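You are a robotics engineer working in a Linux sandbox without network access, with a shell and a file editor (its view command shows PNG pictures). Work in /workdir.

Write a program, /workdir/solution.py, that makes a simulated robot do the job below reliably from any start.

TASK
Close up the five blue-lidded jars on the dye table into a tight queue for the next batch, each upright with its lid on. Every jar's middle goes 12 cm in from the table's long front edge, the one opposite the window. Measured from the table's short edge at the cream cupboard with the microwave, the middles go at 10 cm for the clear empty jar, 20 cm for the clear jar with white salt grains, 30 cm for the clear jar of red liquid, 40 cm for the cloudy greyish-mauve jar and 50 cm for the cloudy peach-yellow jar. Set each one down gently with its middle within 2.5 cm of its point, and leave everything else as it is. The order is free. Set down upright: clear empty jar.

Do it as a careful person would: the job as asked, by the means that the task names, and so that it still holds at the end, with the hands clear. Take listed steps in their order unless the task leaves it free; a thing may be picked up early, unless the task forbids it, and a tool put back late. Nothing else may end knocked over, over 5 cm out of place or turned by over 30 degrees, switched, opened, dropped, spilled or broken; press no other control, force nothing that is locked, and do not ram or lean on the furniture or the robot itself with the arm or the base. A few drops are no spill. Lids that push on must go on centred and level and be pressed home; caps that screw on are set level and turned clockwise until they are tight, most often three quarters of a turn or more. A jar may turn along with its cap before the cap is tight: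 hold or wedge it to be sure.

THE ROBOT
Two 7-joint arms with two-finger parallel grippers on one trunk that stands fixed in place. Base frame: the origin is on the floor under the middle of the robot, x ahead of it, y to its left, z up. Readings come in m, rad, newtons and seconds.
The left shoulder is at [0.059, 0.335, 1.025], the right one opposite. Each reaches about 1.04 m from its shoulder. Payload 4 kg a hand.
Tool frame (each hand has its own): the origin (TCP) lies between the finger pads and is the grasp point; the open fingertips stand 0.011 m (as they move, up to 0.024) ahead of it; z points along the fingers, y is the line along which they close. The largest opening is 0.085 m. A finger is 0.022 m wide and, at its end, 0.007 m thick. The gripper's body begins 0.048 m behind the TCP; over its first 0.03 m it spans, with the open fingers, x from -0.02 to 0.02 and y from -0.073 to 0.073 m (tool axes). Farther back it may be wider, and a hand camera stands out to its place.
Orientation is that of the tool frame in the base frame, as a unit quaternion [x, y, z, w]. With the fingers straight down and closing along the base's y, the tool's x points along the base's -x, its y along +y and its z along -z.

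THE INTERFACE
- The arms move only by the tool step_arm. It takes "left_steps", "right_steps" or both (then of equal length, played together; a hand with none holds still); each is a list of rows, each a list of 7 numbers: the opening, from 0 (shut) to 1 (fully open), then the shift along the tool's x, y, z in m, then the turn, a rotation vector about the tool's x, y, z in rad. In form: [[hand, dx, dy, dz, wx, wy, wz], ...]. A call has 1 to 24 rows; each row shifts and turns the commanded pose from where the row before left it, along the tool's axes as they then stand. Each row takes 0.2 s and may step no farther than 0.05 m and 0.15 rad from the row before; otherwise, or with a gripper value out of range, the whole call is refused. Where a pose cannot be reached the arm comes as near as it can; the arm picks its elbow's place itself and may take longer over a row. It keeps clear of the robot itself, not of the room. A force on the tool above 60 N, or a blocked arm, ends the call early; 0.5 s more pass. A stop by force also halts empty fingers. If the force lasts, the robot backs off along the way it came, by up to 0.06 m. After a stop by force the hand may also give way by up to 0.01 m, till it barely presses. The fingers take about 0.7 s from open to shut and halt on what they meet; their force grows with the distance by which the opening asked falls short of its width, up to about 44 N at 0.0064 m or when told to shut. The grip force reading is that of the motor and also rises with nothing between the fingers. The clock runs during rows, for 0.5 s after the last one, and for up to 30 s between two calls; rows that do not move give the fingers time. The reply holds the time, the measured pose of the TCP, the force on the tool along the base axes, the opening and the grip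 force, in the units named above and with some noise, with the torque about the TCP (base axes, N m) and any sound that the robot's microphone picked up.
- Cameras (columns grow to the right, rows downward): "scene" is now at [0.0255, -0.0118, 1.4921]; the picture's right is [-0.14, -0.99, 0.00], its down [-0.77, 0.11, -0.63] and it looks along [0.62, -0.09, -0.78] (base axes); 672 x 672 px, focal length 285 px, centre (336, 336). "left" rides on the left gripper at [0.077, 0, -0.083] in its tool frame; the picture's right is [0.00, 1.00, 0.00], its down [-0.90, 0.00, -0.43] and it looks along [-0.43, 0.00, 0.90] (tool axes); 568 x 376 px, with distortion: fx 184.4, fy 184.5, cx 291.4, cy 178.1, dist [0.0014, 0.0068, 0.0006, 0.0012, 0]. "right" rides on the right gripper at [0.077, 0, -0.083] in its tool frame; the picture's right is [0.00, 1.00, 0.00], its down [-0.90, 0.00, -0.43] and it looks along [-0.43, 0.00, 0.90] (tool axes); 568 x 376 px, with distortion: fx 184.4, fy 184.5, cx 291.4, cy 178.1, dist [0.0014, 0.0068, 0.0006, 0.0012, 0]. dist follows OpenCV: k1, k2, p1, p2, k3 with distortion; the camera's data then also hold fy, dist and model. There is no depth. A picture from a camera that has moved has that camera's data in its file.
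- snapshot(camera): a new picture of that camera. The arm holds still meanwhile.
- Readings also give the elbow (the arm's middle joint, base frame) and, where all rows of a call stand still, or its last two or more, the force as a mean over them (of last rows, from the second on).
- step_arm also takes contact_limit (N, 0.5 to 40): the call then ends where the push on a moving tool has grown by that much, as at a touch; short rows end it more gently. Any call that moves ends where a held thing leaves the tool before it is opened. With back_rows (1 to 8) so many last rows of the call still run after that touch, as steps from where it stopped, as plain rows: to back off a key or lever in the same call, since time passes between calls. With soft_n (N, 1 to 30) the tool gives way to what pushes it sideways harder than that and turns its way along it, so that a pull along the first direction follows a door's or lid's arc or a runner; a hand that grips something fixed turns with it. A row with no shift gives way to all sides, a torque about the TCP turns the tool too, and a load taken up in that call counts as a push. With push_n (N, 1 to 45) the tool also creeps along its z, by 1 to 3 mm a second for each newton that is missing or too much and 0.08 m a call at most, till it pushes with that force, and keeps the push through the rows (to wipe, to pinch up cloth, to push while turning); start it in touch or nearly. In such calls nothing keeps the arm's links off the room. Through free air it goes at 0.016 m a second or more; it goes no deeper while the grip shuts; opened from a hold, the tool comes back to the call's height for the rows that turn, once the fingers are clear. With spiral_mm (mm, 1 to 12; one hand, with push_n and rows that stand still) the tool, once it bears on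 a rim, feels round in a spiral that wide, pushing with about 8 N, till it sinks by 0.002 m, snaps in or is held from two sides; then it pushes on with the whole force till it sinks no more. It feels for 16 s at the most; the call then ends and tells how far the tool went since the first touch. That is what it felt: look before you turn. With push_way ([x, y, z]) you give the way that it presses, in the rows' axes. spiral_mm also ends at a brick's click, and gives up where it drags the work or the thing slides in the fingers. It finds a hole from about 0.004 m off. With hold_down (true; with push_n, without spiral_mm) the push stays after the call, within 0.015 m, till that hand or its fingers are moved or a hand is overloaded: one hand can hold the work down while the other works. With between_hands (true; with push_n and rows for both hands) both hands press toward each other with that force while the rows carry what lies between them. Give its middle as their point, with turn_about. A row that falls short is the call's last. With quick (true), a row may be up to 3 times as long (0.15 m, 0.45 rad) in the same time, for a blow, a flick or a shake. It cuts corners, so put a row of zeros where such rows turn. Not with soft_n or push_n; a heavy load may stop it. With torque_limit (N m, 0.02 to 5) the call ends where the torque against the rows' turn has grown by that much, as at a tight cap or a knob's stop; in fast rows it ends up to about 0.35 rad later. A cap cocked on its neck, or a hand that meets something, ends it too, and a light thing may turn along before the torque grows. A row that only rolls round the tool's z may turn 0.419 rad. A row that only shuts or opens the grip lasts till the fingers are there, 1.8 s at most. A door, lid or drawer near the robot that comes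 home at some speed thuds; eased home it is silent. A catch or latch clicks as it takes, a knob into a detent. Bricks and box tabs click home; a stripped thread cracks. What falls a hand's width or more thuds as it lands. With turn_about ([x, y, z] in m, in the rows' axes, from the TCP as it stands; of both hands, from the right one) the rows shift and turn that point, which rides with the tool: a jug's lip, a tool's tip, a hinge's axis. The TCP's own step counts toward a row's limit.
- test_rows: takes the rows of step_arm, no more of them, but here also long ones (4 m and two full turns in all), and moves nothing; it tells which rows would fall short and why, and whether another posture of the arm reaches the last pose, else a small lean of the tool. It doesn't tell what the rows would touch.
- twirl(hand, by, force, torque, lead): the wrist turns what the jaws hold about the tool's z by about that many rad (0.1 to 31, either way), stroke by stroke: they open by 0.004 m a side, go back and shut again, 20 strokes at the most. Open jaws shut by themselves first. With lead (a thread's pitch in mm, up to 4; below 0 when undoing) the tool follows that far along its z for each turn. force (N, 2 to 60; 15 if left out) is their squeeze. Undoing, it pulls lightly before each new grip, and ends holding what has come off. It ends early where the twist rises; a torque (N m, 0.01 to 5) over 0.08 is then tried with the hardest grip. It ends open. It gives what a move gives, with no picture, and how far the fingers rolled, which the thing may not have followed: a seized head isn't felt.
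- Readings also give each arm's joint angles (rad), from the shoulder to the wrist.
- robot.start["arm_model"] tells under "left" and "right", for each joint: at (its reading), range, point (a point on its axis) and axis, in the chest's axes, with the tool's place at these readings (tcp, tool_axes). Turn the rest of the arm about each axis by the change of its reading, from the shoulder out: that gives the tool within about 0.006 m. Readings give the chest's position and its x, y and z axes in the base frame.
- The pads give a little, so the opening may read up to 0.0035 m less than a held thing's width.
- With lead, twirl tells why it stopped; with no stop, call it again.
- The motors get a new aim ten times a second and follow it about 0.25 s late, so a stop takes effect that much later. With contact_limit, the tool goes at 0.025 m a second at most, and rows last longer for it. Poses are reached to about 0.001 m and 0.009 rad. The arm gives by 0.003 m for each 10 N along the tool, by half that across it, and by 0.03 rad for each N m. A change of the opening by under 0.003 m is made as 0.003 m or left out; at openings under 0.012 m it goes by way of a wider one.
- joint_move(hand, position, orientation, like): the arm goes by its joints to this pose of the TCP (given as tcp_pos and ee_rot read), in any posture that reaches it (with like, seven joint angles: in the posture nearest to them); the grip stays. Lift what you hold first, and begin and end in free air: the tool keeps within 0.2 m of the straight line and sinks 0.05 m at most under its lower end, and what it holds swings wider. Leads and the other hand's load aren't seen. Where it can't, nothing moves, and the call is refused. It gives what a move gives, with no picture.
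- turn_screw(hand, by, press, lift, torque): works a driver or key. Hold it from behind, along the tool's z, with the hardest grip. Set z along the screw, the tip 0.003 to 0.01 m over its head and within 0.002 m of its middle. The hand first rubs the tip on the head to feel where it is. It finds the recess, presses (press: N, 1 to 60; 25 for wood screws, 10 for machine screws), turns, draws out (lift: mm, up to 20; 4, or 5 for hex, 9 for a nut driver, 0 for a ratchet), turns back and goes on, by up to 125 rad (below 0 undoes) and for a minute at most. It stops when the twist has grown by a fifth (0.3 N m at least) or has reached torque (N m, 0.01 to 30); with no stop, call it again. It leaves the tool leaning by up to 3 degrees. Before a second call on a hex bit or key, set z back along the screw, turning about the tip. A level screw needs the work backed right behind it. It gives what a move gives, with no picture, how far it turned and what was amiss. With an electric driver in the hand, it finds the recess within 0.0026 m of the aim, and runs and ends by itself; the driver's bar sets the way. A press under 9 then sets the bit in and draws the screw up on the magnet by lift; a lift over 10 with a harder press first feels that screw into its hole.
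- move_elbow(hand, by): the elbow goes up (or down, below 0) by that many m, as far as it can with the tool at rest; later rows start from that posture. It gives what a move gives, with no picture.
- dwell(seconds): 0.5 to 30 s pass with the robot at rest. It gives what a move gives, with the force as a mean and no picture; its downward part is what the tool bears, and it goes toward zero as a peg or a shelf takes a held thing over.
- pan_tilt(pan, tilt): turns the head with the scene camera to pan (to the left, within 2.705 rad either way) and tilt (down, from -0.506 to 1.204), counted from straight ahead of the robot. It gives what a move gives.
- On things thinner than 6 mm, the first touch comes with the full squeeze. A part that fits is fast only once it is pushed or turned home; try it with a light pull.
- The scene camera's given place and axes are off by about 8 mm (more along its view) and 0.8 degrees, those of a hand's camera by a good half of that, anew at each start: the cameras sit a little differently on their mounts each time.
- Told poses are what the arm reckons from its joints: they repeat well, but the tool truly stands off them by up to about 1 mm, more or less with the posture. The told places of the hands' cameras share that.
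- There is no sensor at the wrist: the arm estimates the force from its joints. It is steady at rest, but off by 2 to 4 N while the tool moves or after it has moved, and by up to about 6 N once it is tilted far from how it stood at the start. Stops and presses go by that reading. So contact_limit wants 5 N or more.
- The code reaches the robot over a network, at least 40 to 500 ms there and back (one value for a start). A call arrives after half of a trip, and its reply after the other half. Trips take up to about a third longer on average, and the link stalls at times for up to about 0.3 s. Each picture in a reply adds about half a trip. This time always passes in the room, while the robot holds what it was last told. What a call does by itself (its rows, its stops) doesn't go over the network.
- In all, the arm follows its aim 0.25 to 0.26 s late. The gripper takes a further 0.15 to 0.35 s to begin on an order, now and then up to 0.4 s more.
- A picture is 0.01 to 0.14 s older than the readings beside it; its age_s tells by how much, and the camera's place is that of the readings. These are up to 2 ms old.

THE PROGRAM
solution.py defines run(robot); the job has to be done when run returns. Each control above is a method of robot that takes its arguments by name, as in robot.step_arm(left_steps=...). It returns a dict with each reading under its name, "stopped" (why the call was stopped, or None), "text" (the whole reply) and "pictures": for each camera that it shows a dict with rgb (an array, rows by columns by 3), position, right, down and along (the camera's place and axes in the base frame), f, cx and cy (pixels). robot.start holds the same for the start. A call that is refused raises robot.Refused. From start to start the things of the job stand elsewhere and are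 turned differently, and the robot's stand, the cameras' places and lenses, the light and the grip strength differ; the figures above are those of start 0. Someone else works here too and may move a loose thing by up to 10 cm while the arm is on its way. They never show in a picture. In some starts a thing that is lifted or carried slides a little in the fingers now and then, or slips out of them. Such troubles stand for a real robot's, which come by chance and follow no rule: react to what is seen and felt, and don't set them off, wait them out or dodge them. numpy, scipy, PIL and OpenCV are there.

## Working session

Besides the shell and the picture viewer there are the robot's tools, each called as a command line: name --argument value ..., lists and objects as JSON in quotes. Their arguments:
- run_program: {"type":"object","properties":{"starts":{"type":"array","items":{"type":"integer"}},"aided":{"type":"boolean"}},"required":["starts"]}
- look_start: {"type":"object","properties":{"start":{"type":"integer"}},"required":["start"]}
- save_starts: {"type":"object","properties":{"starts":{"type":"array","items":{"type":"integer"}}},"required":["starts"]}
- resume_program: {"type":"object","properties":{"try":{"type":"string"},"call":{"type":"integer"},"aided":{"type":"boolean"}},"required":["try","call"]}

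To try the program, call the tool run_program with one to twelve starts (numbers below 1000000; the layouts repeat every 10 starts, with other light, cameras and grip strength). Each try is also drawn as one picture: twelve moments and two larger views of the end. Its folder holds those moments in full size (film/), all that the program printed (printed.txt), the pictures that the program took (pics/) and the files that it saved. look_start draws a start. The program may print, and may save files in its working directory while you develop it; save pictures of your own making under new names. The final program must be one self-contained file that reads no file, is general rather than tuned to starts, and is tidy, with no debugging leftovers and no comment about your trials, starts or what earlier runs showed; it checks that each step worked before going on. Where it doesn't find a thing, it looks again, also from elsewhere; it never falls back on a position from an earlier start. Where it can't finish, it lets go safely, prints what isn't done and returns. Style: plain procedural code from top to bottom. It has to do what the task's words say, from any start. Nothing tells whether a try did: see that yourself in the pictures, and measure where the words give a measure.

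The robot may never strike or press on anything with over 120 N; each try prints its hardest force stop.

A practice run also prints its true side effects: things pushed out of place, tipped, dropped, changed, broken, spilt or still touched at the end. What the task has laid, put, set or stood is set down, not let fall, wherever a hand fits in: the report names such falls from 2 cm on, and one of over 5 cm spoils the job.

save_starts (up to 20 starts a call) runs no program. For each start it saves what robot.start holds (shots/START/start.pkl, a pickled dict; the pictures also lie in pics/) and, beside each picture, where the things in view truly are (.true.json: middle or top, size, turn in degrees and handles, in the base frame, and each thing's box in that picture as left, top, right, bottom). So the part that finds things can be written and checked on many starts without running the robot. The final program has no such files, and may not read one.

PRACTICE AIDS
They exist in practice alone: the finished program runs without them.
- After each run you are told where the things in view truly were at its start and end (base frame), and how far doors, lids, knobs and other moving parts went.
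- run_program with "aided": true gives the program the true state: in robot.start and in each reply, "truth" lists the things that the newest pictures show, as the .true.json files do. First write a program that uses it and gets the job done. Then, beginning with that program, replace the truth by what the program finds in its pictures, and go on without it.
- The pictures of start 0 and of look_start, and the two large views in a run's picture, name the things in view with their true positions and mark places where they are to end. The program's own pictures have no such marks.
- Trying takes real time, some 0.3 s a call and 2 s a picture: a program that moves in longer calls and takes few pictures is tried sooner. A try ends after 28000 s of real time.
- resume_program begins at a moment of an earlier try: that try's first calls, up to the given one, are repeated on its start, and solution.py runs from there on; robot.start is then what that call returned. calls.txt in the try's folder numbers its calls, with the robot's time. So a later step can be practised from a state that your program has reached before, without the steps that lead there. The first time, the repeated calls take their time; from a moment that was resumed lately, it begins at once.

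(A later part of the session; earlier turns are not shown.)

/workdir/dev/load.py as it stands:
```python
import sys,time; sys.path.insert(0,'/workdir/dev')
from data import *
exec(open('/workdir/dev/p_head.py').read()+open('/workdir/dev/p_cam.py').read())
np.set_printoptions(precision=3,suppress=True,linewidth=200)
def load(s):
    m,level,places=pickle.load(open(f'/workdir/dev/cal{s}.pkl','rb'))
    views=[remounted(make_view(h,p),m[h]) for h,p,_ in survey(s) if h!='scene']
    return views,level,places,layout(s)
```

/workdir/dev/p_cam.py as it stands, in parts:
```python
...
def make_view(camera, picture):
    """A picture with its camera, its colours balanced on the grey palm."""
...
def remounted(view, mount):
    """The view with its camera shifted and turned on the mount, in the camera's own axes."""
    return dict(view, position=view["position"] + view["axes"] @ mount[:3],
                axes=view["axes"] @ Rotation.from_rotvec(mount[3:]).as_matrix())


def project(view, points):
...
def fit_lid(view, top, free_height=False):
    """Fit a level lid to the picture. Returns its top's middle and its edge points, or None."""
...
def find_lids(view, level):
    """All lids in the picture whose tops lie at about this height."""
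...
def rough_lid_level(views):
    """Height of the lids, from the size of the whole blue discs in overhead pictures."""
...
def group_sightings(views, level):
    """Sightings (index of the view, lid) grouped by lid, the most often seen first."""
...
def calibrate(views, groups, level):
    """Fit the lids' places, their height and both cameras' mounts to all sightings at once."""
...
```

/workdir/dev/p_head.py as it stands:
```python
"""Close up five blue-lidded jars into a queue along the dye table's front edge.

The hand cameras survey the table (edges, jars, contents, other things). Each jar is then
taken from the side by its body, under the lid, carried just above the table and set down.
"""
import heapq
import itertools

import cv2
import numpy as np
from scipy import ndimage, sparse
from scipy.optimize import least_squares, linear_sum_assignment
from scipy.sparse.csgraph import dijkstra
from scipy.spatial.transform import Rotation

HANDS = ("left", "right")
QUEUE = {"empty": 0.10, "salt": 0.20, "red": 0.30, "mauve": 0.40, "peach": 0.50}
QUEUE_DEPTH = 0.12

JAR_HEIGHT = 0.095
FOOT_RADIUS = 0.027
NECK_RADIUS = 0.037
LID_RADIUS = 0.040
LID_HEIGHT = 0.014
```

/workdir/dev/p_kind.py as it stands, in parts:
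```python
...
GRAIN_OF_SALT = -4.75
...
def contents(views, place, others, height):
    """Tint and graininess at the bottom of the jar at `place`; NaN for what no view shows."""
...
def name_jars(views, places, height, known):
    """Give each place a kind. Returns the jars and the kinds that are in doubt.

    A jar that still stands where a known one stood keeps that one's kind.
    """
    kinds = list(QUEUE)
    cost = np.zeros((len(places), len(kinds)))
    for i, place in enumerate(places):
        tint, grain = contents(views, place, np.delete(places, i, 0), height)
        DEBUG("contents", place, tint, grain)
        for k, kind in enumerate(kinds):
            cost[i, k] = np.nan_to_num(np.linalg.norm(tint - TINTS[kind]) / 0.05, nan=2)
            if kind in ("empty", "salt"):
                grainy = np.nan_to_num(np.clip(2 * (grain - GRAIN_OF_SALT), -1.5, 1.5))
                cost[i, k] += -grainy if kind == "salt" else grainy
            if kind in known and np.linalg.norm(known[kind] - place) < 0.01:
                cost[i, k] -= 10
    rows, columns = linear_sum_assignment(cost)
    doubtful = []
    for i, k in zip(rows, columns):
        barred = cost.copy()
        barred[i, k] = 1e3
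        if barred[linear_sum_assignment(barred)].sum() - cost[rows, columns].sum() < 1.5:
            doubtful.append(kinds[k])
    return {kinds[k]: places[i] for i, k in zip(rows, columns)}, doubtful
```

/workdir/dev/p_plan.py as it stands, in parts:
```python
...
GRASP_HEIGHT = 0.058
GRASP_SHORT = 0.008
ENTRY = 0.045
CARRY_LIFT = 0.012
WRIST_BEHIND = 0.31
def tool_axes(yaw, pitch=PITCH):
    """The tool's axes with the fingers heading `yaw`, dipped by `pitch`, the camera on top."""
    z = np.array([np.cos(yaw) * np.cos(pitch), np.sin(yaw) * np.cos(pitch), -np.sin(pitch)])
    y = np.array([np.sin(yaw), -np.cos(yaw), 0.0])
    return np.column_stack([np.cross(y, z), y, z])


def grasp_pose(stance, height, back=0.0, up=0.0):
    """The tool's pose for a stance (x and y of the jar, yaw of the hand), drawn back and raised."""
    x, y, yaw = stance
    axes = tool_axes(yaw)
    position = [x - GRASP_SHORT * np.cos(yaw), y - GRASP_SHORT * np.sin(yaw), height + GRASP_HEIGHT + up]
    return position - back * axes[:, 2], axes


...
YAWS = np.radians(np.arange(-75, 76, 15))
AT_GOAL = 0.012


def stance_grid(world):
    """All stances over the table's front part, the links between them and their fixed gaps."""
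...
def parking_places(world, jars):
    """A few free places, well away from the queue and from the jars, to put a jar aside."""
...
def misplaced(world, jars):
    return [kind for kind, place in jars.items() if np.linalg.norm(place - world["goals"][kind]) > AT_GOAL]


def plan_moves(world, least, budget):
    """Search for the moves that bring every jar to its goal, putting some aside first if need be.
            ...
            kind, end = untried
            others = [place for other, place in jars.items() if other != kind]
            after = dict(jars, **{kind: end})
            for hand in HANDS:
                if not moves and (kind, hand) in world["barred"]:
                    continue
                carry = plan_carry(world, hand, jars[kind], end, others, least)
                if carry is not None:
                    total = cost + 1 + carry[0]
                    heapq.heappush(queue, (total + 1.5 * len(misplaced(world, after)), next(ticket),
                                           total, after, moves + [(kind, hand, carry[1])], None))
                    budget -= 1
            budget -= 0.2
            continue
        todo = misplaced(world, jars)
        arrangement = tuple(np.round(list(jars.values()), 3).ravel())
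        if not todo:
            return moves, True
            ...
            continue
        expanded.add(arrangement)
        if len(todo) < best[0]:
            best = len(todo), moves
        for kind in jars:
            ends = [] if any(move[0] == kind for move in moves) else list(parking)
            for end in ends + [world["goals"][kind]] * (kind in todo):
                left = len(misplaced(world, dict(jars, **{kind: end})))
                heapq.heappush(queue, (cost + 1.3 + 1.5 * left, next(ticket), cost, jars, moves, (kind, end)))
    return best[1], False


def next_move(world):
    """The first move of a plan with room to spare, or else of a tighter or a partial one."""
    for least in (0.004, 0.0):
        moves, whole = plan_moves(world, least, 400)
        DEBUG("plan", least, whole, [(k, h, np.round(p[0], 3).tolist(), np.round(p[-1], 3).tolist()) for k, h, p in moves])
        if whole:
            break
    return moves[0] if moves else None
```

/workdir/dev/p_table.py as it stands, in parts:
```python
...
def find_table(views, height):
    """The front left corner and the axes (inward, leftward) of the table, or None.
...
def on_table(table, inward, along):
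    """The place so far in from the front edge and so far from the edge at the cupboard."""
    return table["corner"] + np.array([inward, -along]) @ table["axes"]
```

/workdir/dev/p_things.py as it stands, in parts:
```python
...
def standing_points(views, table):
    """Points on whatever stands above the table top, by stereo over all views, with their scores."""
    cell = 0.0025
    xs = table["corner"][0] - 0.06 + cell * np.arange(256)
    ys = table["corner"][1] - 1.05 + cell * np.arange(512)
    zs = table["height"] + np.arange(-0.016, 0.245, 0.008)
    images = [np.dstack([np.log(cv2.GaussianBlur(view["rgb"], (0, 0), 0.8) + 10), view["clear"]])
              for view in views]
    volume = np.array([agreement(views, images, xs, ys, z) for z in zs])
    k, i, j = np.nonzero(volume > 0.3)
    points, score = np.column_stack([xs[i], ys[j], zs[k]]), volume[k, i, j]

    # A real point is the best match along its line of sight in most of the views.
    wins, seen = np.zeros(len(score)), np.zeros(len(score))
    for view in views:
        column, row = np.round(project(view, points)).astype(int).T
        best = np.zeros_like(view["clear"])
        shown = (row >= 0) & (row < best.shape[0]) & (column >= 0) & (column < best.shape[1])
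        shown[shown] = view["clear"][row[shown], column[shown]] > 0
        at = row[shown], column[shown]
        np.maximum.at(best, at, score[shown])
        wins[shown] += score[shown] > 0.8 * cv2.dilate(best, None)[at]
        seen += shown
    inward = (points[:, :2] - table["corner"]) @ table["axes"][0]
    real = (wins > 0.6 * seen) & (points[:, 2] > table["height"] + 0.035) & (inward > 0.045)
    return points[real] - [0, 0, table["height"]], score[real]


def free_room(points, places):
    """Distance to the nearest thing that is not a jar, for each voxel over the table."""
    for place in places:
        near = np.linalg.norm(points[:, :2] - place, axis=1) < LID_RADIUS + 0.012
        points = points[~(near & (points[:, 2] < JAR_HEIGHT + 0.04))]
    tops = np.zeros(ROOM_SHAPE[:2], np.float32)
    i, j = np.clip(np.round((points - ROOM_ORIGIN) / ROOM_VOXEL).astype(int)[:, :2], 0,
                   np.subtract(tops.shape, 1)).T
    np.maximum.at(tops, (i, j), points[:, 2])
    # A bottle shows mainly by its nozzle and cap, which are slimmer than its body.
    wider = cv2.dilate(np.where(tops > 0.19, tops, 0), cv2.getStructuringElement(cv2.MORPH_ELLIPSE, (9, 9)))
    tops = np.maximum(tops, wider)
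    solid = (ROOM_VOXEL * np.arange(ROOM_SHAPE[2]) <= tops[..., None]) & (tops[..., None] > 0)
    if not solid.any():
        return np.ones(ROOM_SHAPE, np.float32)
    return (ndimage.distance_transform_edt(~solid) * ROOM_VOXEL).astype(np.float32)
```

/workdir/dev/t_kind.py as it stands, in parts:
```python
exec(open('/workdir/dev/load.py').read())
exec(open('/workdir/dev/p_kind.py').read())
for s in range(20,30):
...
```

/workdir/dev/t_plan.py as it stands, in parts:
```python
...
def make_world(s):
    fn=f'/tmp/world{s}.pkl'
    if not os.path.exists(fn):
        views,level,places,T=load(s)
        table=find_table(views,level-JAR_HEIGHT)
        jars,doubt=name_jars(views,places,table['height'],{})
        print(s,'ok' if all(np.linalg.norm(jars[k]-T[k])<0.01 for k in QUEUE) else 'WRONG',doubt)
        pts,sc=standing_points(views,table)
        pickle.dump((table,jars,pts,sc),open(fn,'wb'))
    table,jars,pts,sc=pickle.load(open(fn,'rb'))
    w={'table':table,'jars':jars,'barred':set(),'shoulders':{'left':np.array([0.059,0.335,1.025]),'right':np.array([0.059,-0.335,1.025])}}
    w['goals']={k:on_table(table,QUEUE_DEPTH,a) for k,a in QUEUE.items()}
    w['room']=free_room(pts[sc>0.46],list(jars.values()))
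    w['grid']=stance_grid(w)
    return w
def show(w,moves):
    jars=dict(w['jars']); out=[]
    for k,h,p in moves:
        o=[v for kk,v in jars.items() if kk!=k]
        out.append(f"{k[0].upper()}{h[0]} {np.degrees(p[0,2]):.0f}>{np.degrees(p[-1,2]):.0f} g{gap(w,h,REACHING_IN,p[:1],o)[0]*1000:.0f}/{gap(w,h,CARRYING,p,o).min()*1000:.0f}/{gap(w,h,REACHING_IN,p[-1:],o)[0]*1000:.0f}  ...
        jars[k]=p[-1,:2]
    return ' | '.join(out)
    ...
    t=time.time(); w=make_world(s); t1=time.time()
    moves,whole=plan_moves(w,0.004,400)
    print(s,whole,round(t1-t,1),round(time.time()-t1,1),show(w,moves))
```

View /tmp/maps.png

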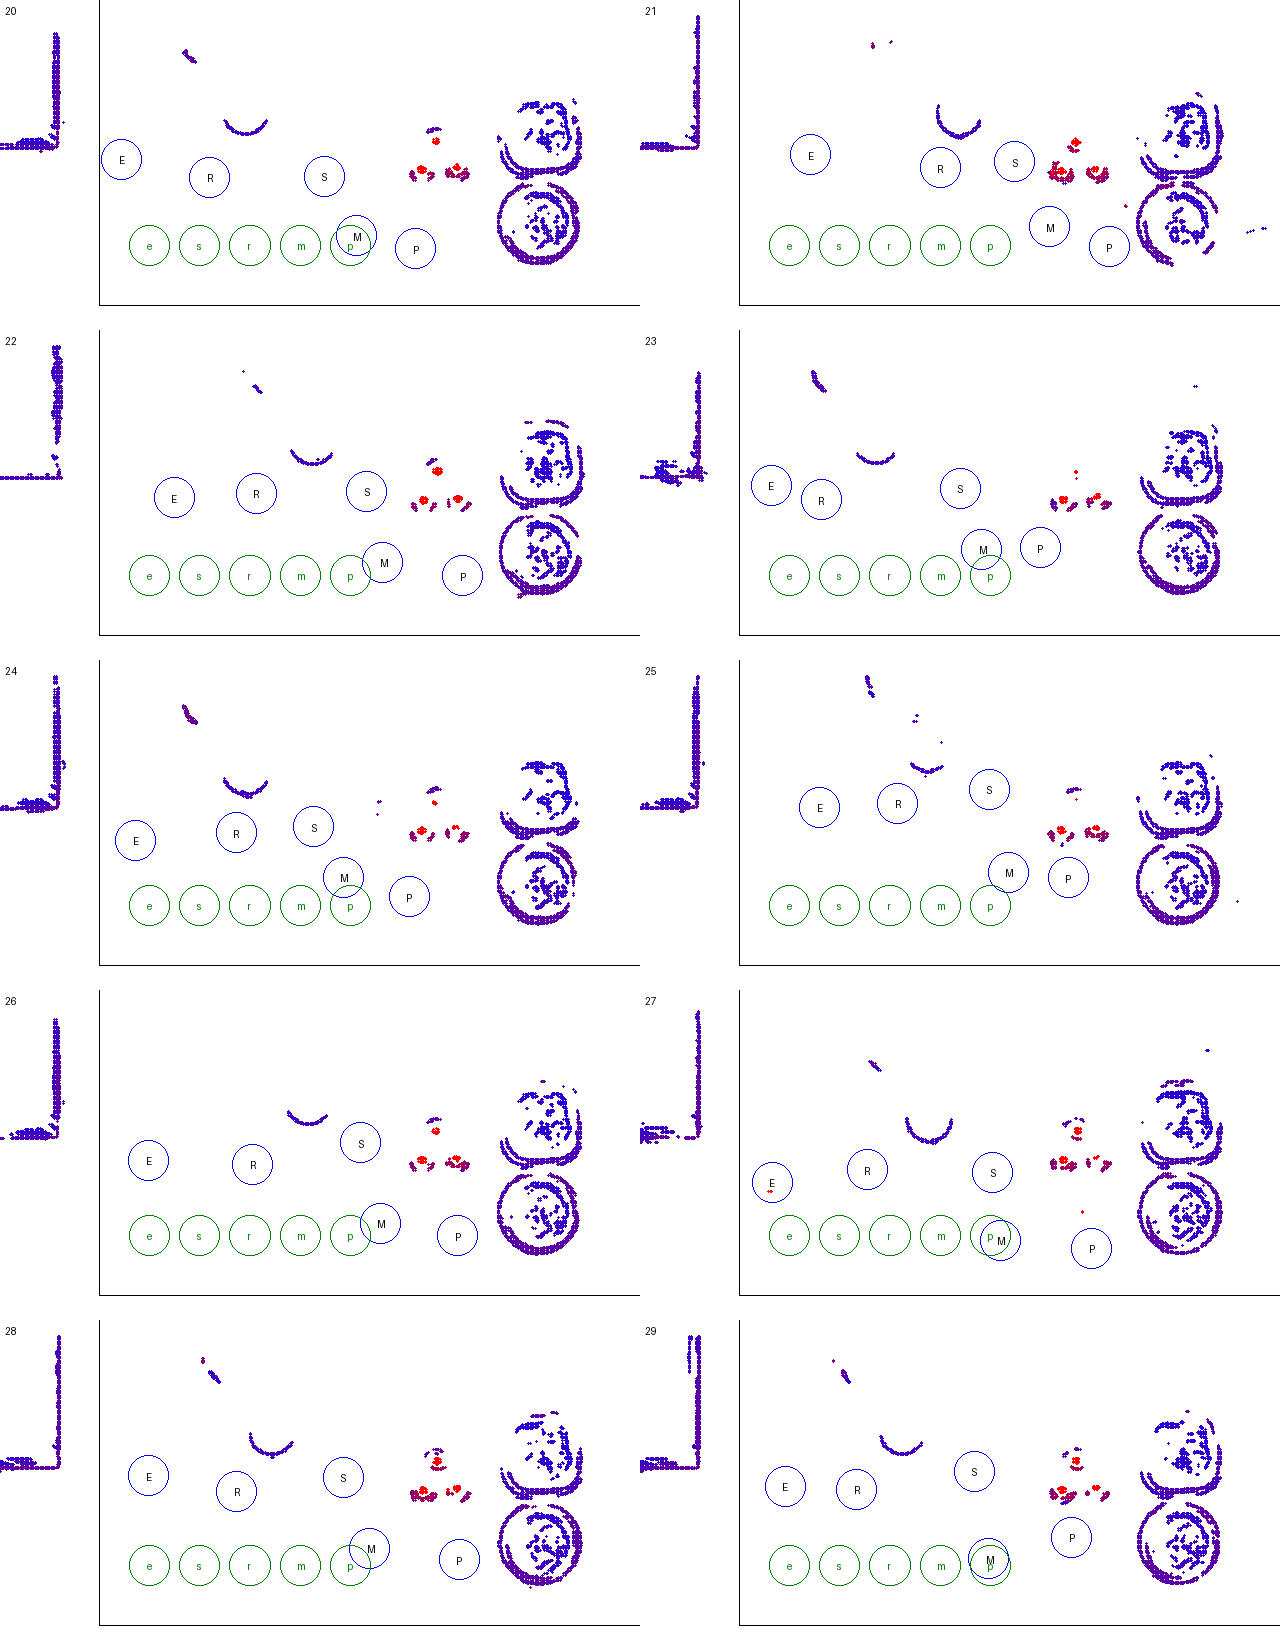

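```bash
cd /workdir; python3 - <<'EOF'
import re
s=open('dev/p_things.py').read()
s=s.replace('''        points = points[~(near & (points[:, 2] < JAR_HEIGHT + 0.04))]
''','''        points = points[~(near & (points[:, 2] < JAR_HEIGHT + 0.04))]
    points = points[KDTree(points[:, :2]).query_ball_point(points[:, :2], 0.035, return_length=True) >= 8]
''')
open('dev/p_things.py','w').write(s)
s=open('dev/p_head.py').read()
s=s.replace("from scipy.spatial.transform","from scipy.spatial import KDTree\nfrom scipy.spatial.transform")
open('dev/p_head.py','w').write(s)
s=open('dev/p_plan.py').read()
s=s.replace("total = cost + 1 + carry[0]","total = cost + MOVE_COST + carry[0]")
s=s.replace("total + 1.5 * len(misplaced(world, after))","total + USUAL_COST * len(misplaced(world, after))")
s=s.replace("cost + 1.3 + 1.5 * left","cost + USUAL_COST * (left + 1)")
s=s.replace("AT_GOAL = 0.012\n","AT_GOAL = 0.012\nMOVE_COST = 0.5\nUSUAL_COST = 0.72\n")
open('dev/p_plan.py','w').write(s)
EOF
sed -i 's/plan_moves(w,0.004,400)/plan_moves(w,float(sys.argv[1]),400)/' dev/t_plan.py; python3 dev/t_plan.py 0.004;  python3 dev/t_plan.py 0.012
```

```text
20 True 1.4 2.9 El 15>15 g47/23/23 L0.19 | Sl -60>30 g31/20/23 L0.29 | Rr 60>30 g13/20/23 L0.17 | Mr -15>30 g27/20/23 L0.12 | Pr 30>30 g23/20/23 L0.13
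21 True 1.2 2.8 El 30>30 g47/38/38 L0.19 | Sl -30>30 g10/17/23 L0.42 | Rr 30>30 g27/20/23 L0.19 | Mr -30>45 g36/20/24 L0.24 | Pr -45>45 g29/20/23 L0.29
22 True 1.2 3.1 El -30>-30 g64/32/32 L0.17 | Sl -60>30 g18/18/23 L0.38 | Rl 30>30 g25/20/23 L0.17 | Mr 15>30 g29/20/23 L0.17 | Pr -30>30 g38/20/23 L0.23
23 True 1.0 2.4 Ml -15>-15 g32/35/60 L0.10 | Pr 30>30 g41/20/23 L0.12 | Rl 15>-30 g28/20/23 L0.21 | Sl -60>-30 g4/4/23 L0.34 | El -30>-30 g38/20/23 L0.19
24 True 1.3 2.3 Ml -15>-15 g35/32/44 L0.11 | Rl -30>-30 g53/20/23 L0.15 | Pr 30>30 g30/20/23 L0.12 | Sl -60>-30 g8/14/23 L0.33 | El -30>-30 g62/20/23 L0.14
25 True 1.3 2.5 Ml -15>-15 g32/37/44 L0.16 | Pr 30>30 g32/20/23 L0.17 | Rl -15>-30 g36/20/23 L0.21 | Sl -30>-30 g14/12/23 L0.42 | El -30>-30 g26/20/23 L0.21
26 True 1.3 2.3 El 15>15 g69/23/23 L0.15 | Sl -45>30 g20/20/23 L0.39 | Rr 30>30 g49/20/23 L0.14 | Mr 15>30 g24/20/23 L0.17 | Pr -30>30 g32/20/23 L0.22
27 True 1.3 2.5 El 15>15 g57/30/30 L0.12 | Sl -60>30 g12/20/23 L0.34 | Rr 60>30 g28/20/23 L0.14 | Mr -15>30 g33/20/23 L0.12 | Pr 30>30 g31/20/23 L0.21
28 True 0.9 1.8 El 15>15 g48/30/30 L0.18 | Sl -45>30 g22/20/23 L0.35 | Rr 30>30 g24/20/23 L0.15 | Mr 30>30 g30/20/23 L0.15 | Pr -30>30 g30/20/23 L0.23
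29 True 1.0 2.0 El 15>15 g24/29/29 L0.16 | Sl -45>30 g21/20/23 L0.33 | Rr 60>30 g25/20/23 L0.17 | Mr 30>30 g27/20/23 L0.10 | Pr 30>30 g28/20/23 L0.18
20 True 1.3 2.6 El 15>15 g47/23/23 L0.19 | Sl -60>30 g31/20/23 L0.29 | Rr 60>30 g13/20/23 L0.17 | Mr -15>30 g27/20/23 L0.12 | Pr 30>30 g23/20/23 L0.13
21 True 1.1 2.8 Rl 0>0 g40/25/25 L0.19 | Sl -45>-45 g27/12/23 L0.48 | El -30>-45 g30/20/27 L0.19 | Mr -30>45 g36/20/24 L0.24 | Pr -45>45 g29/20/23 L0.29
22 True 1.3 2.5 El -30>-30 g64/32/32 L0.17 | Sl -60>30 g18/18/23 L0.38 | Rl 30>30 g25/20/23 L0.17 | Mr 15>30 g29/20/23 L0.17 | Pr -30>30 g38/20/23 L0.23
23 False 1.3 13.1 Ml -15>-15 g32/35/60 L0.10 | Pr 30>30 g41/20/23 L0.12 | Rl 15>-30 g28/20/23 L0.21 | El 0>0 g56/28/28 L0.19
24 True 0.8 6.8 El 15>15 g60/22/22 L0.13 | Rl 0>-15 g58/27/28 L0.21 PARK | Sl -60>30 g20/20/23 L0.29 | Rl -15>30 g28/19/23 L0.37 | Mr -15>30 g35/20/23 L0.11 | Pr 30>30 g30/20/23 L0.12
25 True 1.0 6.7 Ml -15>-15 g32/37/44 L0.16 | Pr 30>30 g32/20/23 L0.17 | Rl -15>-30 g36/20/23 L0.21 | El 0>0 g53/50/50 L0.14 PARK | Sl -30>-30 g14/15/23 L0.43 | El -30>-30 g69/20/23 L0.14
26 True 1.0 1.6 El 15>15 g69/23/23 L0.15 | Sl -45>30 g20/20/23 L0.39 | Rr 30>30 g49/20/23 L0.14 | Mr 15>30 g24/20/23 L0.17 | Pr -30>30 g32/20/23 L0.22
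27 True 0.9 7.6 El 15>15 g57/30/30 L0.12 | Mr -30>-30 g50/21/21 L0.11 PARK | Sr 0>30 g29/20/23 L0.34 | Rr 60>30 g28/20/23 L0.14 | Mr -30>30 g21/20/23 L0.23 | Pr 30>30 g31/20/23 L0.21
28 True 0.9 1.6 El 15>15 g48/30/30 L0.18 | Sl -45>30 g22/20/23 L0.35 | Rr 30>30 g24/20/23 L0.15 | Mr 30>30 g30/20/23 L0.15 | Pr -30>30 g30/20/23 L0.23
29 True 0.8 1.8 El 15>15 g24/29/29 L0.16 | Sl -45>30 g21/20/23 L0.33 | Rr 60>30 g25/20/23 L0.17 | Mr 30>30 g27/20/23 L0.10 | Pr 30>30 g28/20/23 L0.18
```

```bash
cd /workdir; cat > /tmp/t1.py <<'EOF'
__name__='x'
exec(open('/workdir/dev/t_plan.py').read())
w=make_world(23)
print(np.array(parking_places(w,w['jars'])))
for least,b in ((0.008,400),(0.012,3000)):
    t=time.time()
    moves,whole=plan_moves(w,least,b)
    print(whole,round(time.time()-t,1),show(w,moves))
EOF
python3 /tmp/t1.py
```

```text
[[ 0.63  -0.382]
 [ 0.63  -0.592]
 [ 0.63  -0.262]
 [ 0.75  -0.352]
 [ 0.84   0.078]]
False 8.9 Ml -15>-15 g32/35/60 L0.10 | Pr 30>30 g41/20/23 L0.12 | Rl 15>-30 g28/20/23 L0.21 | El 0>0 g56/28/28 L0.19
True 9.5 Rl 15>15 g28/25/60 L0.21 | Ml -30>-30 g24/23/27 L0.21 PARK | Sl -15>-30 g25/11/23 L0.37 | Mr 45>30 g39/20/23 L0.26 | Pr 30>30 g41/20/23 L0.12 | El -30>-30 g38/20/23 L0.19
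```

```bash
cd /workdir; cat > /tmp/t1.py <<'EOF'
__name__='x'
exec(open('/workdir/dev/t_plan.py').read())
for s in range(20,30):
    views,level,places,T=load(s)
    out=[]
    for k in QUEUE:
        i=np.linalg.norm(places-T[k],axis=1).argmin()
        t,g=contents(views,places[i],np.delete(places,i,0),level-JAR_HEIGHT)
        out.append(f"{k[0]} {t[0]:.2f} {t[1]:.2f} g{g:.2f}")
    print(s,' | '.join(out))
st=pickle.load(open('/workdir/shots/0/start.pkl','rb'))
print(st.keys())
for h in HANDS:
    m=st['arm_model'][h]
    print(h,m)
EOF
python3 /tmp/t1.py
```

```text
20 e 0.03 -0.10 g-5.22 | s 0.01 -0.09 g-4.03 | r 0.32 -0.12 gnan | m 0.11 -0.14 g-5.30 | p 0.19 0.04 gnan
21 e 0.04 -0.09 g-5.69 | s 0.01 -0.07 g-4.20 | r 0.34 -0.15 g-5.73 | m 0.12 -0.13 g-5.73 | p 0.21 0.22 gnan
22 e 0.04 -0.11 g-5.50 | s 0.00 -0.11 g-3.74 | r 0.36 -0.18 gnan | m 0.10 -0.17 g-5.46 | p 0.15 0.03 gnan
23 e 0.03 -0.10 g-5.59 | s -0.00 -0.11 g-3.95 | r 0.42 -0.15 gnan | m 0.10 -0.15 g-6.46 | p 0.14 -0.03 g-6.21
24 e 0.04 -0.06 g-5.02 | s -0.00 -0.10 g-4.32 | r 0.36 -0.13 gnan | m 0.09 -0.14 g-5.62 | p 0.18 0.02 g-5.47
25 e 0.05 -0.11 g-5.77 | s 0.01 -0.09 g-4.23 | r 0.43 -0.13 gnan | m 0.10 -0.15 g-5.78 | p 0.17 0.03 gnan
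26 e 0.04 -0.12 g-5.39 | s -0.01 -0.12 g-4.18 | r 0.35 -0.17 g-5.39 | m 0.10 -0.16 g-5.91 | p 0.19 0.11 gnan
27 e 0.02 -0.09 g-5.18 | s 0.01 -0.11 g-4.30 | r 0.34 -0.12 g-4.52 | m 0.11 -0.13 g-5.85 | p 0.18 0.18 gnan
28 e 0.04 -0.08 g-5.38 | s 0.01 -0.09 g-4.53 | r 0.31 -0.09 gnan | m 0.12 -0.13 g-5.66 | p 0.22 0.22 gnan
29 e 0.06 -0.06 g-5.46 | s 0.02 -0.10 g-4.22 | r 0.37 -0.11 gnan | m 0.12 -0.13 g-6.58 | p 0.18 0.05 gnan
dict_keys(['stopped', 'text', 'time', 'left_tcp_pos', 'left_ee_rot', 'left_ft_force', 'left_moment', 'left_gripper_width', 'left_finger_force', 'left_joint angles', 'left_elbow', 'right_tcp_pos', 'right_ee_rot', 'right_ft_force', 'right_moment', 'right_gripper_width', 'right_finger_force', 'right_joint angles', 'right_elbow', 'chest position', 'chest axes', 'head pan, tilt', 'pictures', 'arm_model'])
left {'at': [-0.14172, 0.36076, -0.45571, 1.57149, 0.16441, 1.24564, 2.80021], 'range': [[-3.05433, 3.05433], [-2.19911, 2.19911], [-3.05433, 3.05433], [0.03491, 2.53073], [-3.05433, 3.05433], [-2.04204, 2.04204], [-3.05433, 3.05433]], 'point': [[0.06, 0.33, -0.1284], [0.0592, 0.3353, 0.0], [0.1318, 0.3521, 0.1968], [0.2036, 0.3566, 0.3947], [0.388, 0.2845, 0.3295], [0.4826, 0.2507, 0.2958], [0.4829, 0.2504, 0.1284]], 'axis': [[0.0, 0.0, -1.0], [-0.1413, 0.99, 0.0], [0.3494, 0.0499, 0.9356], [0.2808, 0.9471, -0.1553], [0.8936, -0.3171, -0.3176], [0.3343, 0.9425, -0.0001], [0.0018, -0.0008, -1.0]], 'slides': [False, False, False, False, False, False, False], 'tcp': [0.4831, 0.2503, -0.0137], 'tool_axes': [[-1.0, -0.0004, -0.0018], [-0.0004, 1.0, -0.0008], [0.0018, -0.0008, -1.0]]}
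right {'at': [-0.14259, 0.31625, -0.77946, 1.49103, 0.22358, 1.42541, 2.49844], 'range': [[-3.05433, 3.05433], [-2.19911, 2.19911], [-3.05433, 3.05433], [0.03491, 2.53073], [-3.05433, 3.05433], [-2.04204, 2.04204], [-3.05433, 3.05433]], 'point': [[0.06, -0.33, -0.1284], [0.0592, -0.3353, 0.0], [0.1231, -0.3509, 0.1999], [0.1843, -0.3551, 0.4013], [0.3456, -0.2262, 0.3725], [0.4293, -0.1631, 0.3572], [0.4293, -0.163, 0.1897]], 'axis': [[0.0, 0.0, 1.0], [0.1421, 0.9899, 0.0], [-0.3079, 0.0442, -0.9504], [-0.5602, 0.799, 0.2186], [-0.7911, -0.5943, 0.1448], [-0.6007, 0.7995, -0.0007], [-0.0005, 0.0005, 1.0]], 'slides': [False, False, False, False, False, False, False], 'tcp': [0.4294, -0.1631, 0.0477], 'tool_axes': [[-1.0, -0.0013, -0.0005], [-0.0013, 1.0, -0.0005], [0.0005, -0.0005, -1.0]]}
```

```bash
cd /workdir; python3 - <<'EOF'
s=open('dev/p_kind.py').read()
old=s[s.index('            if kind in ("empty", "salt"):'):s.index('            if kind in known')]
s=s.replace(old,'''            if kind == "salt":
                cost[i, k] -= np.nan_to_num(np.clip(3 * (grain - GRAIN_OF_SALT), -3, 3))
''')
open('dev/p_kind.py','w').write(s)
s=open('dev/p_things.py').read()
s=s.replace('''by stereo over all views, with their scores."""''','''by stereo over all views."""''')
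s=s.replace('''    real = (wins > 0.6 * seen) & (points[:, 2] > table["height"] + 0.035) & (inward > 0.045)
    return points[real] - [0, 0, table["height"]], score[real]''','''    points[:, 2] -= table["height"]
    return points[(score > 0.46) & (wins > 0.6 * seen) & (points[:, 2] > 0.035) & (inward > 0.045)]''')
open('dev/p_things.py','w').write(s)
s=open('dev/p_plan.py').read()
s=s[:s.index('def next_move')]+'''def plan_job(world):
    """Moves with room to spare if there are any, or else tighter ones, or a part of the job."""
    for least in (0.012, 0.006, 0.0):
        moves, whole = plan_moves(world, least, 900)
        DEBUG("plan", least, whole, [(k, h, np.round(p[0], 3).tolist(), np.round(p[-1], 3).tolist()) for k, h, p in moves])
        if whole:
            break
    return moves
'''
open('dev/p_plan.py','w').write(s)
EOF
cat > dev/p_run.py <<'EOF'


# ---------------------------------------------------------------- moving the arms

OPEN = 1.0
GRIP = 0.66


def tool_pose(world, hand):
    reading = world["reading"]
    return np.array(reading[f"{hand}_tcp_pos"]), Rotation.from_quat(reading[f"{hand}_ee_rot"]).as_matrix()


def is_at(world, hand, pose):
    position, axes = tool_pose(world, hand)
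    return (np.linalg.norm(position - pose[0]) < 0.005
            and Rotation.from_matrix(axes.T @ pose[1]).magnitude() < 0.04)


def rows_through(pose, poses, opening, stride, swivel=0.1):
    """Rows that lead from one pose through the others, at most `stride` and `swivel` in each."""
    rows = []
    for (position, axes), (target, target_axes) in zip([pose] + poses, poses):
        turn = Rotation.from_matrix(axes.T @ target_axes).as_rotvec()
        count = int(max(np.linalg.norm(target - position) / stride, np.linalg.norm(turn) / swivel)) + 1
        for _ in range(count):
            rows.append([opening] + (np.r_[(target - position) @ axes, turn] / count).tolist())
            axes = axes @ Rotation.from_rotvec(turn / count).as_matrix()
    return rows


def travel(robot, world, routes, opening=OPEN, stride=0.04, **limits):
    """Lead each hand through its poses. Returns whether they arrived unhindered."""
    rows = {hand: rows_through(tool_pose(world, hand), poses, opening, stride) for hand, poses in routes.items()}
    count = max(map(len, rows.values()))
    for hand in rows:
        rows[hand] += [[opening] + [0.0] * 6] * (count - len(rows[hand]))
    for first in range(0, count, 24):
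        steps = {f"{hand}_steps": rows[hand][first:first + 24] for hand in rows}
        world["reading"] = robot.step_arm(**steps, **limits)
        DEBUG_MOVE(world, routes)
        if world["reading"]["stopped"]:
            return False
    return all(is_at(world, hand, poses[-1]) for hand, poses in routes.items())


def shifted(world, hand, shift):
    """The route that moves a hand by so much from where it is."""
    position, axes = tool_pose(world, hand)
    return {hand: [(position + shift, axes)]}


def swing(robot, world, hand, pose):
    """Take a raised, empty hand to another high pose, with the elbow up and the wrist unwound."""
    if is_at(world, hand, pose):
        return True
    position, axes = pose
    wrist = position - WRIST_BEHIND * axes[:, 2] - world["shoulders"][hand]
    heading = np.arctan2(wrist[1], wrist[0]) * robot.start["arm_model"][hand]["axis"][0][2]
    bend = 3 * (np.arcsin(-axes[2, 2]) - np.pi / 4)
    try:
        world["reading"] = robot.joint_move(
            hand=hand, position=position.tolist(), orientation=Rotation.from_matrix(axes).as_quat().tolist(),
            like=[float(heading), 0.3, 0.0, 1.7, 0.0, float(bend), 0.0])
    except robot.Refused as refusal:
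        DEBUG("refused", refusal)
        return False
    DEBUG_MOVE(world, {hand: [pose]})
    return is_at(world, hand, pose)


def set_fingers(robot, world, hand, opening):
    """Open or shut the fingers and wait for them. Returns the width between them."""
    world["reading"] = robot.step_arm(**{f"{hand}_steps": [[opening] + [0.0] * 6] * 5})
    DEBUG_MOVE(world, {hand: [tool_pose(world, hand)]})
    return world["reading"][f"{hand}_gripper_width"]


# ---------------------------------------------------------------- surveying the table

HIGH = 0.105
# Per row of pictures: reach ahead, height below HIGH, outward yaw and pitch of the hands.
SURVEY_ROWS = [(0.47, 0.0, 0, 63), (0.55, 0.08, -10, 42), (0.67, 0.0, -20, 60)]
SURVEY_COLUMNS = {"left": (0.32, 0.16, 0.0), "right": (-0.16, -0.32, -0.48)}
SURVEY_SHIFTS = [(0.0, 0.0), (0.02, 0.06), (-0.02, -0.06), (0.03, -0.03)]


def high_pose(world, hand, x, y, below, outward, pitch):
    shoulder = world["shoulders"][hand]
    return (np.array([x, y, shoulder[2] + HIGH - below]),
            tool_axes(np.radians(outward) * np.sign(shoulder[1]), np.radians(pitch)))


def stand_aside(robot, world, hand):
    """Put a hand out of the other's way, where its camera overlooks the table."""
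    side = np.sign(world["shoulders"][hand][1])
    return swing(robot, world, hand, high_pose(world, hand, 0.42, 0.54 * side, 0.0, -35, 32))


def look(robot, world, hand):
    view = make_view(hand, robot.snapshot(camera=hand)["pictures"][hand])
    return remounted(view, world["mounts"][hand]) if "mounts" in world else view


def take_pictures(robot, world, shift):
    """Sweep both hands over the table in three rows and return their cameras' views."""
    views = []
    for row, (x, below, outward, pitch) in enumerate(SURVEY_ROWS):
        for column in (2, 1, 0) if row % 2 else (0, 1, 2):
            poses = {hand: high_pose(world, hand, x + shift[0], SURVEY_COLUMNS[hand][column] + shift[1],
                                     below, outward, pitch) for hand in HANDS}
            if views:
                travel(robot, world, {hand: [poses[hand]] for hand in HANDS})
            elif not all(swing(robot, world, hand, poses[hand]) for hand in world["last used first"]):
                return []
            views += [look(robot, world, hand) for hand in HANDS]
    return views


def measure_table(world, views):
    """Calibrate the cameras on the lids and find the table and the goals. Returns the mended views."""
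    level = rough_lid_level(views)
    groups = [] if level is None else group_sightings(views, level)[:len(QUEUE)]
    if len(groups) < 3:
        return []
    mounts, level, _ = calibrate(views, groups, level)
    views = [remounted(view, mounts[view["camera"]]) for view in views]
    table = find_table(views, level - JAR_HEIGHT)
    DEBUG("table", table, level, mounts)
    if table is None:
        return []
    goals = {kind: on_table(table, QUEUE_DEPTH, along) for kind, along in QUEUE.items()}
    world.update(mounts=mounts, level=level, table=table, goals=goals)
    return views


def survey(robot, world):
    """Find the table and the jars, looking again from elsewhere while anything is unclear.

    Returns the views in which all jars were found, or None.
    """
    for shift in SURVEY_SHIFTS:
        last_chance = shift == SURVEY_SHIFTS[-1]
        views = take_pictures(robot, world, shift)
        if "table" not in world:
            views = measure_table(world, views)
        groups = group_sightings(views, world["level"]) if views else []
        counts = [len(group) for group in groups]
        DEBUG("groups", counts, [np.round(np.median([lid["top"][:2] for _, lid in group], 0), 4).tolist() for group in groups])
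        if len(groups) < len(QUEUE) or (len(groups) > len(QUEUE) and not last_chance):
            print(f"Saw {len(groups)} lids; looking again.")
            continue
        places = np.array([np.median([lid["top"][:2] for _, lid in group], 0) for group in groups[:len(QUEUE)]])
        jars, doubtful = name_jars(views, places, world["table"]["height"], world["jars"])
        DEBUG("jars", jars, doubtful)
        if doubtful and not last_chance:
            print(f"Unsure of the {', '.join(doubtful)} jars; looking again.")
            continue
        world["jars"] = jars
        return views
    return None


def all_as_known(world, view, moving=None):
    """Whether every lid in the view is that of a known jar; `moving` is the held one's place."""
    known = list(world["jars"].values()) + ([] if moving is None else [moving])
    tops = np.column_stack([known, np.full(len(known), world["level"])])
    for lid in find_lids(view, world["level"]):
        if moving is not None and np.linalg.norm(lid["top"][:2] - moving) < LID_RADIUS:
            continue
        pixels = np.linalg.norm(project(view, tops) - project(view, lid["top"]), axis=1).min()
        metres = np.linalg.norm(tops - lid["top"], axis=1).min()
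        DEBUG("   lid", view["camera"], np.round(lid["top"][:2], 3), round(pixels, 1), round(metres, 4), len(lid["rim"][0]))
        if pixels > 4 and metres > 0.012:
            print("A jar is not where it was.")
            return False
    return True


# ---------------------------------------------------------------- moving one jar

HOVER = 0.23


def within_reach(robot, world, hand, stances):
    """Whether the arm, from where it hovers, can follow the whole move."""
    height = world["table"]["height"]
    picked = stances[np.unique(np.linspace(0, len(stances) - 1, 18).astype(int))]
    poses = [grasp_pose(stances[0], height, ENTRY)] + [grasp_pose(stance, height) for stance in picked]
    poses += [grasp_pose(stances[-1], height, ENTRY, up) for up in (0, HOVER)]
    answer = robot.test_rows(**{f"{hand}_steps": rows_through(tool_pose(world, hand), poses, OPEN, 1, np.pi)})
    DEBUG("test", answer["text"][:300])
    return f"{hand} hand would fall short" not in answer


def reach_in(robot, world, kind, hand, yaw):
    """Bring the open fingers round the jar, checking at each step that all stands as it stood."""
    height = world["table"]["height"]
    for back, up in ((ENTRY, HOVER), (ENTRY, 0.11), (ENTRY, 0.05), (ENTRY, 0), (0, 0)):
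        pose = grasp_pose(np.r_[world["jars"][kind], yaw], height, back, up)
        world["reached in"] = ENTRY - back
        if not (is_at(world, hand, pose) or travel(robot, world, {hand: [pose]}, stride=0.02)):
            return False
        view = look(robot, world, hand)
        lid = fit_lid(view, np.r_[world["jars"][kind], world["level"]])
        DEBUG("  target", kind, back, up, lid and (np.round(lid[0][:2] - world["jars"][kind], 4), len(lid[1][0])))
        if not all_as_known(world, view):
            return False
        if lid is None and up == HOVER:
            continue
        if lid is None or np.linalg.norm(lid[0][:2] - world["jars"][kind]) > 0.008:
            print(f"The {kind} jar is not where it was.")
            return False
        world["jars"][kind] = lid[0][:2]
    return True


def held_lid(world, hand, view):
    """The middle of the top of the lid that is between the fingers, or None."""
    position, axes = tool_pose(world, hand)
    heading = axes[:2, 2] / np.linalg.norm(axes[:2, 2])
    for slid in (0, 0.012):
        guess = position + np.r_[GRASP_SHORT * heading, JAR_HEIGHT - GRASP_HEIGHT - slid]
        lid = fit_lid(view, guess, free_height=True)
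        DEBUG("  held", lid and (np.round(lid[0] - guess, 4), round(lid[0][2] - world["level"], 4), len(lid[1][0])))
        if lid is not None and np.linalg.norm(lid[0] - guess) < 0.025:
            return lid[0]
    return None


def holds_jar(world, hand):
    return 0.059 < world["reading"][f"{hand}_gripper_width"] < 0.079


def carry(robot, world, kind, hand, stances):
    """Carry the gripped jar just over the table, a stretch at a time, making up for any sliding."""
    height, lift, offset = world["table"]["height"], CARRY_LIFT, np.zeros(2)
    stretches = [stances[:1]] + np.array_split(stances[1:], len(stances) // 12 + 1)
    for stretch in stretches:
        poses = [grasp_pose(stance, height, up=lift) for stance in stretch]
        arrived = travel(robot, world, {hand: poses}, GRIP, stride=0.016)
        view = look(robot, world, hand)
        top = held_lid(world, hand, view)
        if not arrived or top is None or not holds_jar(world, hand):
            print(f"The {kind} jar is not safely held.")
            return False
        world["jars"][kind], offset = top[:2], stretch[-1, :2] - top[:2]
        if np.linalg.norm(offset) > 0.012 or not all_as_known(world, view, top[:2]):
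            return False
        if top[2] - world["level"] < CARRY_LIFT / 2:
            extra = min(world["level"] + CARRY_LIFT - top[2], 2 * CARRY_LIFT - lift)
            lift += extra
            travel(robot, world, shifted(world, hand, [0, 0, extra]), GRIP, stride=0.01)
    if np.linalg.norm(offset) > 0.003:
        travel(robot, world, shifted(world, hand, np.r_[offset, 0]), GRIP, stride=0.01)
    return True


def set_down(robot, world, hand):
    """Lower the held jar until it stands on the table."""
    for attempt in range(3):
        top = held_lid(world, hand, look(robot, world, hand))
        if top is None:
            above = tool_pose(world, hand)[0][2] - world["table"]["height"] - GRASP_HEIGHT
        else:
            above = top[2] - world["level"]
        if not holds_jar(world, hand) or above < (0.002 if attempt else 0.0):
            return
        travel(robot, world, shifted(world, hand, [0, 0, -above - 0.002]), GRIP, stride=0.003, contact_limit=6)


def withdraw(robot, world, kind, hand):
    """Open the hand, draw it back from the jar and raise it. Returns whether the jar was seen standing."""
    standing = False
    if world["reached in"]:
        set_fingers(robot, world, hand, OPEN)
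        near = held_lid(world, hand, look(robot, world, hand))
        travel(robot, world, shifted(world, hand, -ENTRY * tool_pose(world, hand)[1][:, 2]), stride=0.015)
        lid = near is not None and fit_lid(look(robot, world, hand), np.r_[near[:2], world["level"]])
        if lid:
            world["jars"][kind], standing = lid[0][:2], True
    rise_by = grasp_pose((0, 0, 0), world["table"]["height"], ENTRY, HOVER)[0][2] - tool_pose(world, hand)[0][2]
    travel(robot, world, shifted(world, hand, [0, 0, rise_by]), stride=0.03)
    return standing


def move_jar(robot, world, kind, hand, stances):
    """Make one planned move. Returns whether it went as planned; the hand ends open and raised."""
    idle = HANDS[hand == "left"]
    hover = grasp_pose(stances[0], world["table"]["height"], ENTRY, HOVER)
    if not (stand_aside(robot, world, idle) and swing(robot, world, hand, hover)
            and within_reach(robot, world, hand, stances)):
        print(f"The {hand} arm cannot make the move with the {kind} jar.")
        world["barred"].add((kind, hand))
        return False
    world["last used first"] = hand, idle
    carried = False
    if reach_in(robot, world, kind, hand, stances[0, 2]) and all_as_known(world, look(robot, world, idle)):
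        set_fingers(robot, world, hand, GRIP)
        if holds_jar(world, hand):
            stances = np.vstack([np.r_[world["jars"][kind], stances[0, 2]], stances[1:]])
            carried = carry(robot, world, kind, hand, stances)
            set_down(robot, world, hand)
    standing = withdraw(robot, world, kind, hand)
    DEBUG("placed", kind, carried, standing, np.round(world["jars"][kind] - stances[-1, :2], 4))
    return carried and standing and np.linalg.norm(world["jars"][kind] - stances[-1, :2]) < AT_GOAL


# ---------------------------------------------------------------- the job

def run(robot):
    chest = np.array(robot.start["chest position"])
    world = {"reading": robot.start, "jars": {}, "barred": set(), "last used first": HANDS,
             "shoulders": {hand: chest + robot.start["arm_model"][hand]["point"][1] for hand in HANDS}}
    for hand in HANDS:
        rise_by = world["shoulders"][hand][2] + HIGH - tool_pose(world, hand)[0][2]
        travel(robot, world, shifted(world, hand, [0, 0, rise_by]))

    views = survey(robot, world)
    for _ in range(14):
        if views is None or not misplaced(world, world["jars"]):
            break
        world["room"] = free_room(standing_points(views, world["table"]), world["jars"].values())
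        world["grid"] = stance_grid(world)
        moves = plan_job(world)
        if not moves:
            break
        for kind, hand, stances in moves:
            DEBUG("MOVE", kind, hand, world["reading"]["time"])
            if not move_jar(robot, world, kind, hand, stances):
                break
            world["barred"].clear()
        views = survey(robot, world)

    for hand in world["last used first"]:
        stand_aside(robot, world, hand)
    if views is None:
        print("Not done: the table and all five jars could not be made out.")
    elif misplaced(world, world["jars"]):
        print("Not done: these jars are not in their places:", ", ".join(misplaced(world, world["jars"])))
    else:
        print("All five jars stand in the queue.")
EOF
cat > dev/build.py <<'EOF'
import sys,re
src=''.join(open(f'/workdir/dev/p_{n}.py').read() for n in ('head','cam','table','kind','things','plan','run'))
if 'final' in sys.argv:
    src=''.join(l for l in src.splitlines(True) if not l.lstrip().startswith('DEBUG'))
    src=src.replace('except robot.Refused as refusal:','except robot.Refused:')
else:
    src+='''

np.set_printoptions(precision=4,suppress=True,linewidth=200)
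def DEBUG(*a):
    with open('debug.txt','a') as f: print(*a,file=f)
def DEBUG_MOVE(world,routes):
    r=world['reading']
    for h,poses in routes.items():
        p,R=tool_pose(world,h)
        DEBUG('    mv',h[0],r['time'],p.round(3),'err',round(float(np.linalg.norm(p-poses[-1][0])),4),round(Rotation.from_matrix(R.T@poses[-1][1]).magnitude(),3),'w',r[h+'_gripper_width'],r[h+'_finger_force'],'F',r[h+'_ft_force'],'q',np.round(r[h+'_joint angles'],2),'elb',np.round(r[h+'_elbow'],2),r['stopped'] or '', [v for k,v in r.items() if 'sound' in k or 'heard' in k] or '')
'''
open('/workdir/solution.py','w').write(src)
EOF
python3 dev/build.py; python3 -c "import solution"; sed -i 's/pts,sc=standing_points(views,table)/pts=standing_points(views,table); sc=np.ones(len(pts))/' dev/t_plan.py
```

```text
(no output)
```

run_program --starts '[0]'

```text
start 0: the program ran to its end; ended at 291 s after 202 calls; force stops 0; side effects: none; picture: runs/008_start0/film.png
truly, at the start (base frame, m): empty dye jar middle [0.824, 0.333, 0.846], turned -155.0 degrees; dyeing area top [0.91, -0.14, 0.8], turned -90.0 degrees; salt jar middle [0.789, -0.072, 0.846], turned -68.0 degrees; washed scarlet jar middle [0.787, 0.157, 0.846], turned -96.0 degrees; fuchsia dye jar middle [0.671, -0.136, 0.846], turned 135.0 degrees; lemon yellow dye jar middle [0.644, -0.255, 0.846], turned -176.0 degrees; jar lid middle [0.644, -0.255, 0.888], turned -176.0 degrees; jar lid middle [0.671, -0.136, 0.888], turned 135.0 degrees; jar lid middle [0.787, 0.157, 0.888], turned -96.0 degrees; jar lid middle [0.824, 0.333, 0.888], turned -155.0 degrees; jar lid middle [0.789, -0.072, 0.888], turned -68.0 degrees; nozzle cap middle [0.806, -0.337, 0.982], turned -90.0 degrees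; yellow dye bottle middle [0.802, -0.267, 0.885], turned -90.0 degrees
truly, at the end (base frame, m): empty dye jar middle [0.654, 0.278, 0.846], turned -155.0 degrees; dyeing area top [0.91, -0.14, 0.8], turned -90.0 degrees; salt jar middle [0.655, 0.177, 0.846], turned 22.0 degrees; washed scarlet jar middle [0.651, 0.076, 0.846], turned -124.0 degrees; fuchsia dye jar middle [0.654, -0.024, 0.846], turned -178.0 degrees; lemon yellow dye jar middle [0.655, -0.124, 0.846], turned -175.0 degrees; round dye tub middle [0.696, -0.501, 0.846], turned -80.0 degrees; pink cloth bundle middle [0.696, -0.502, 0.834]; jar lid middle [0.654, 0.278, 0.888], turned -155.0 degrees
All five jars stand in the queue.
```

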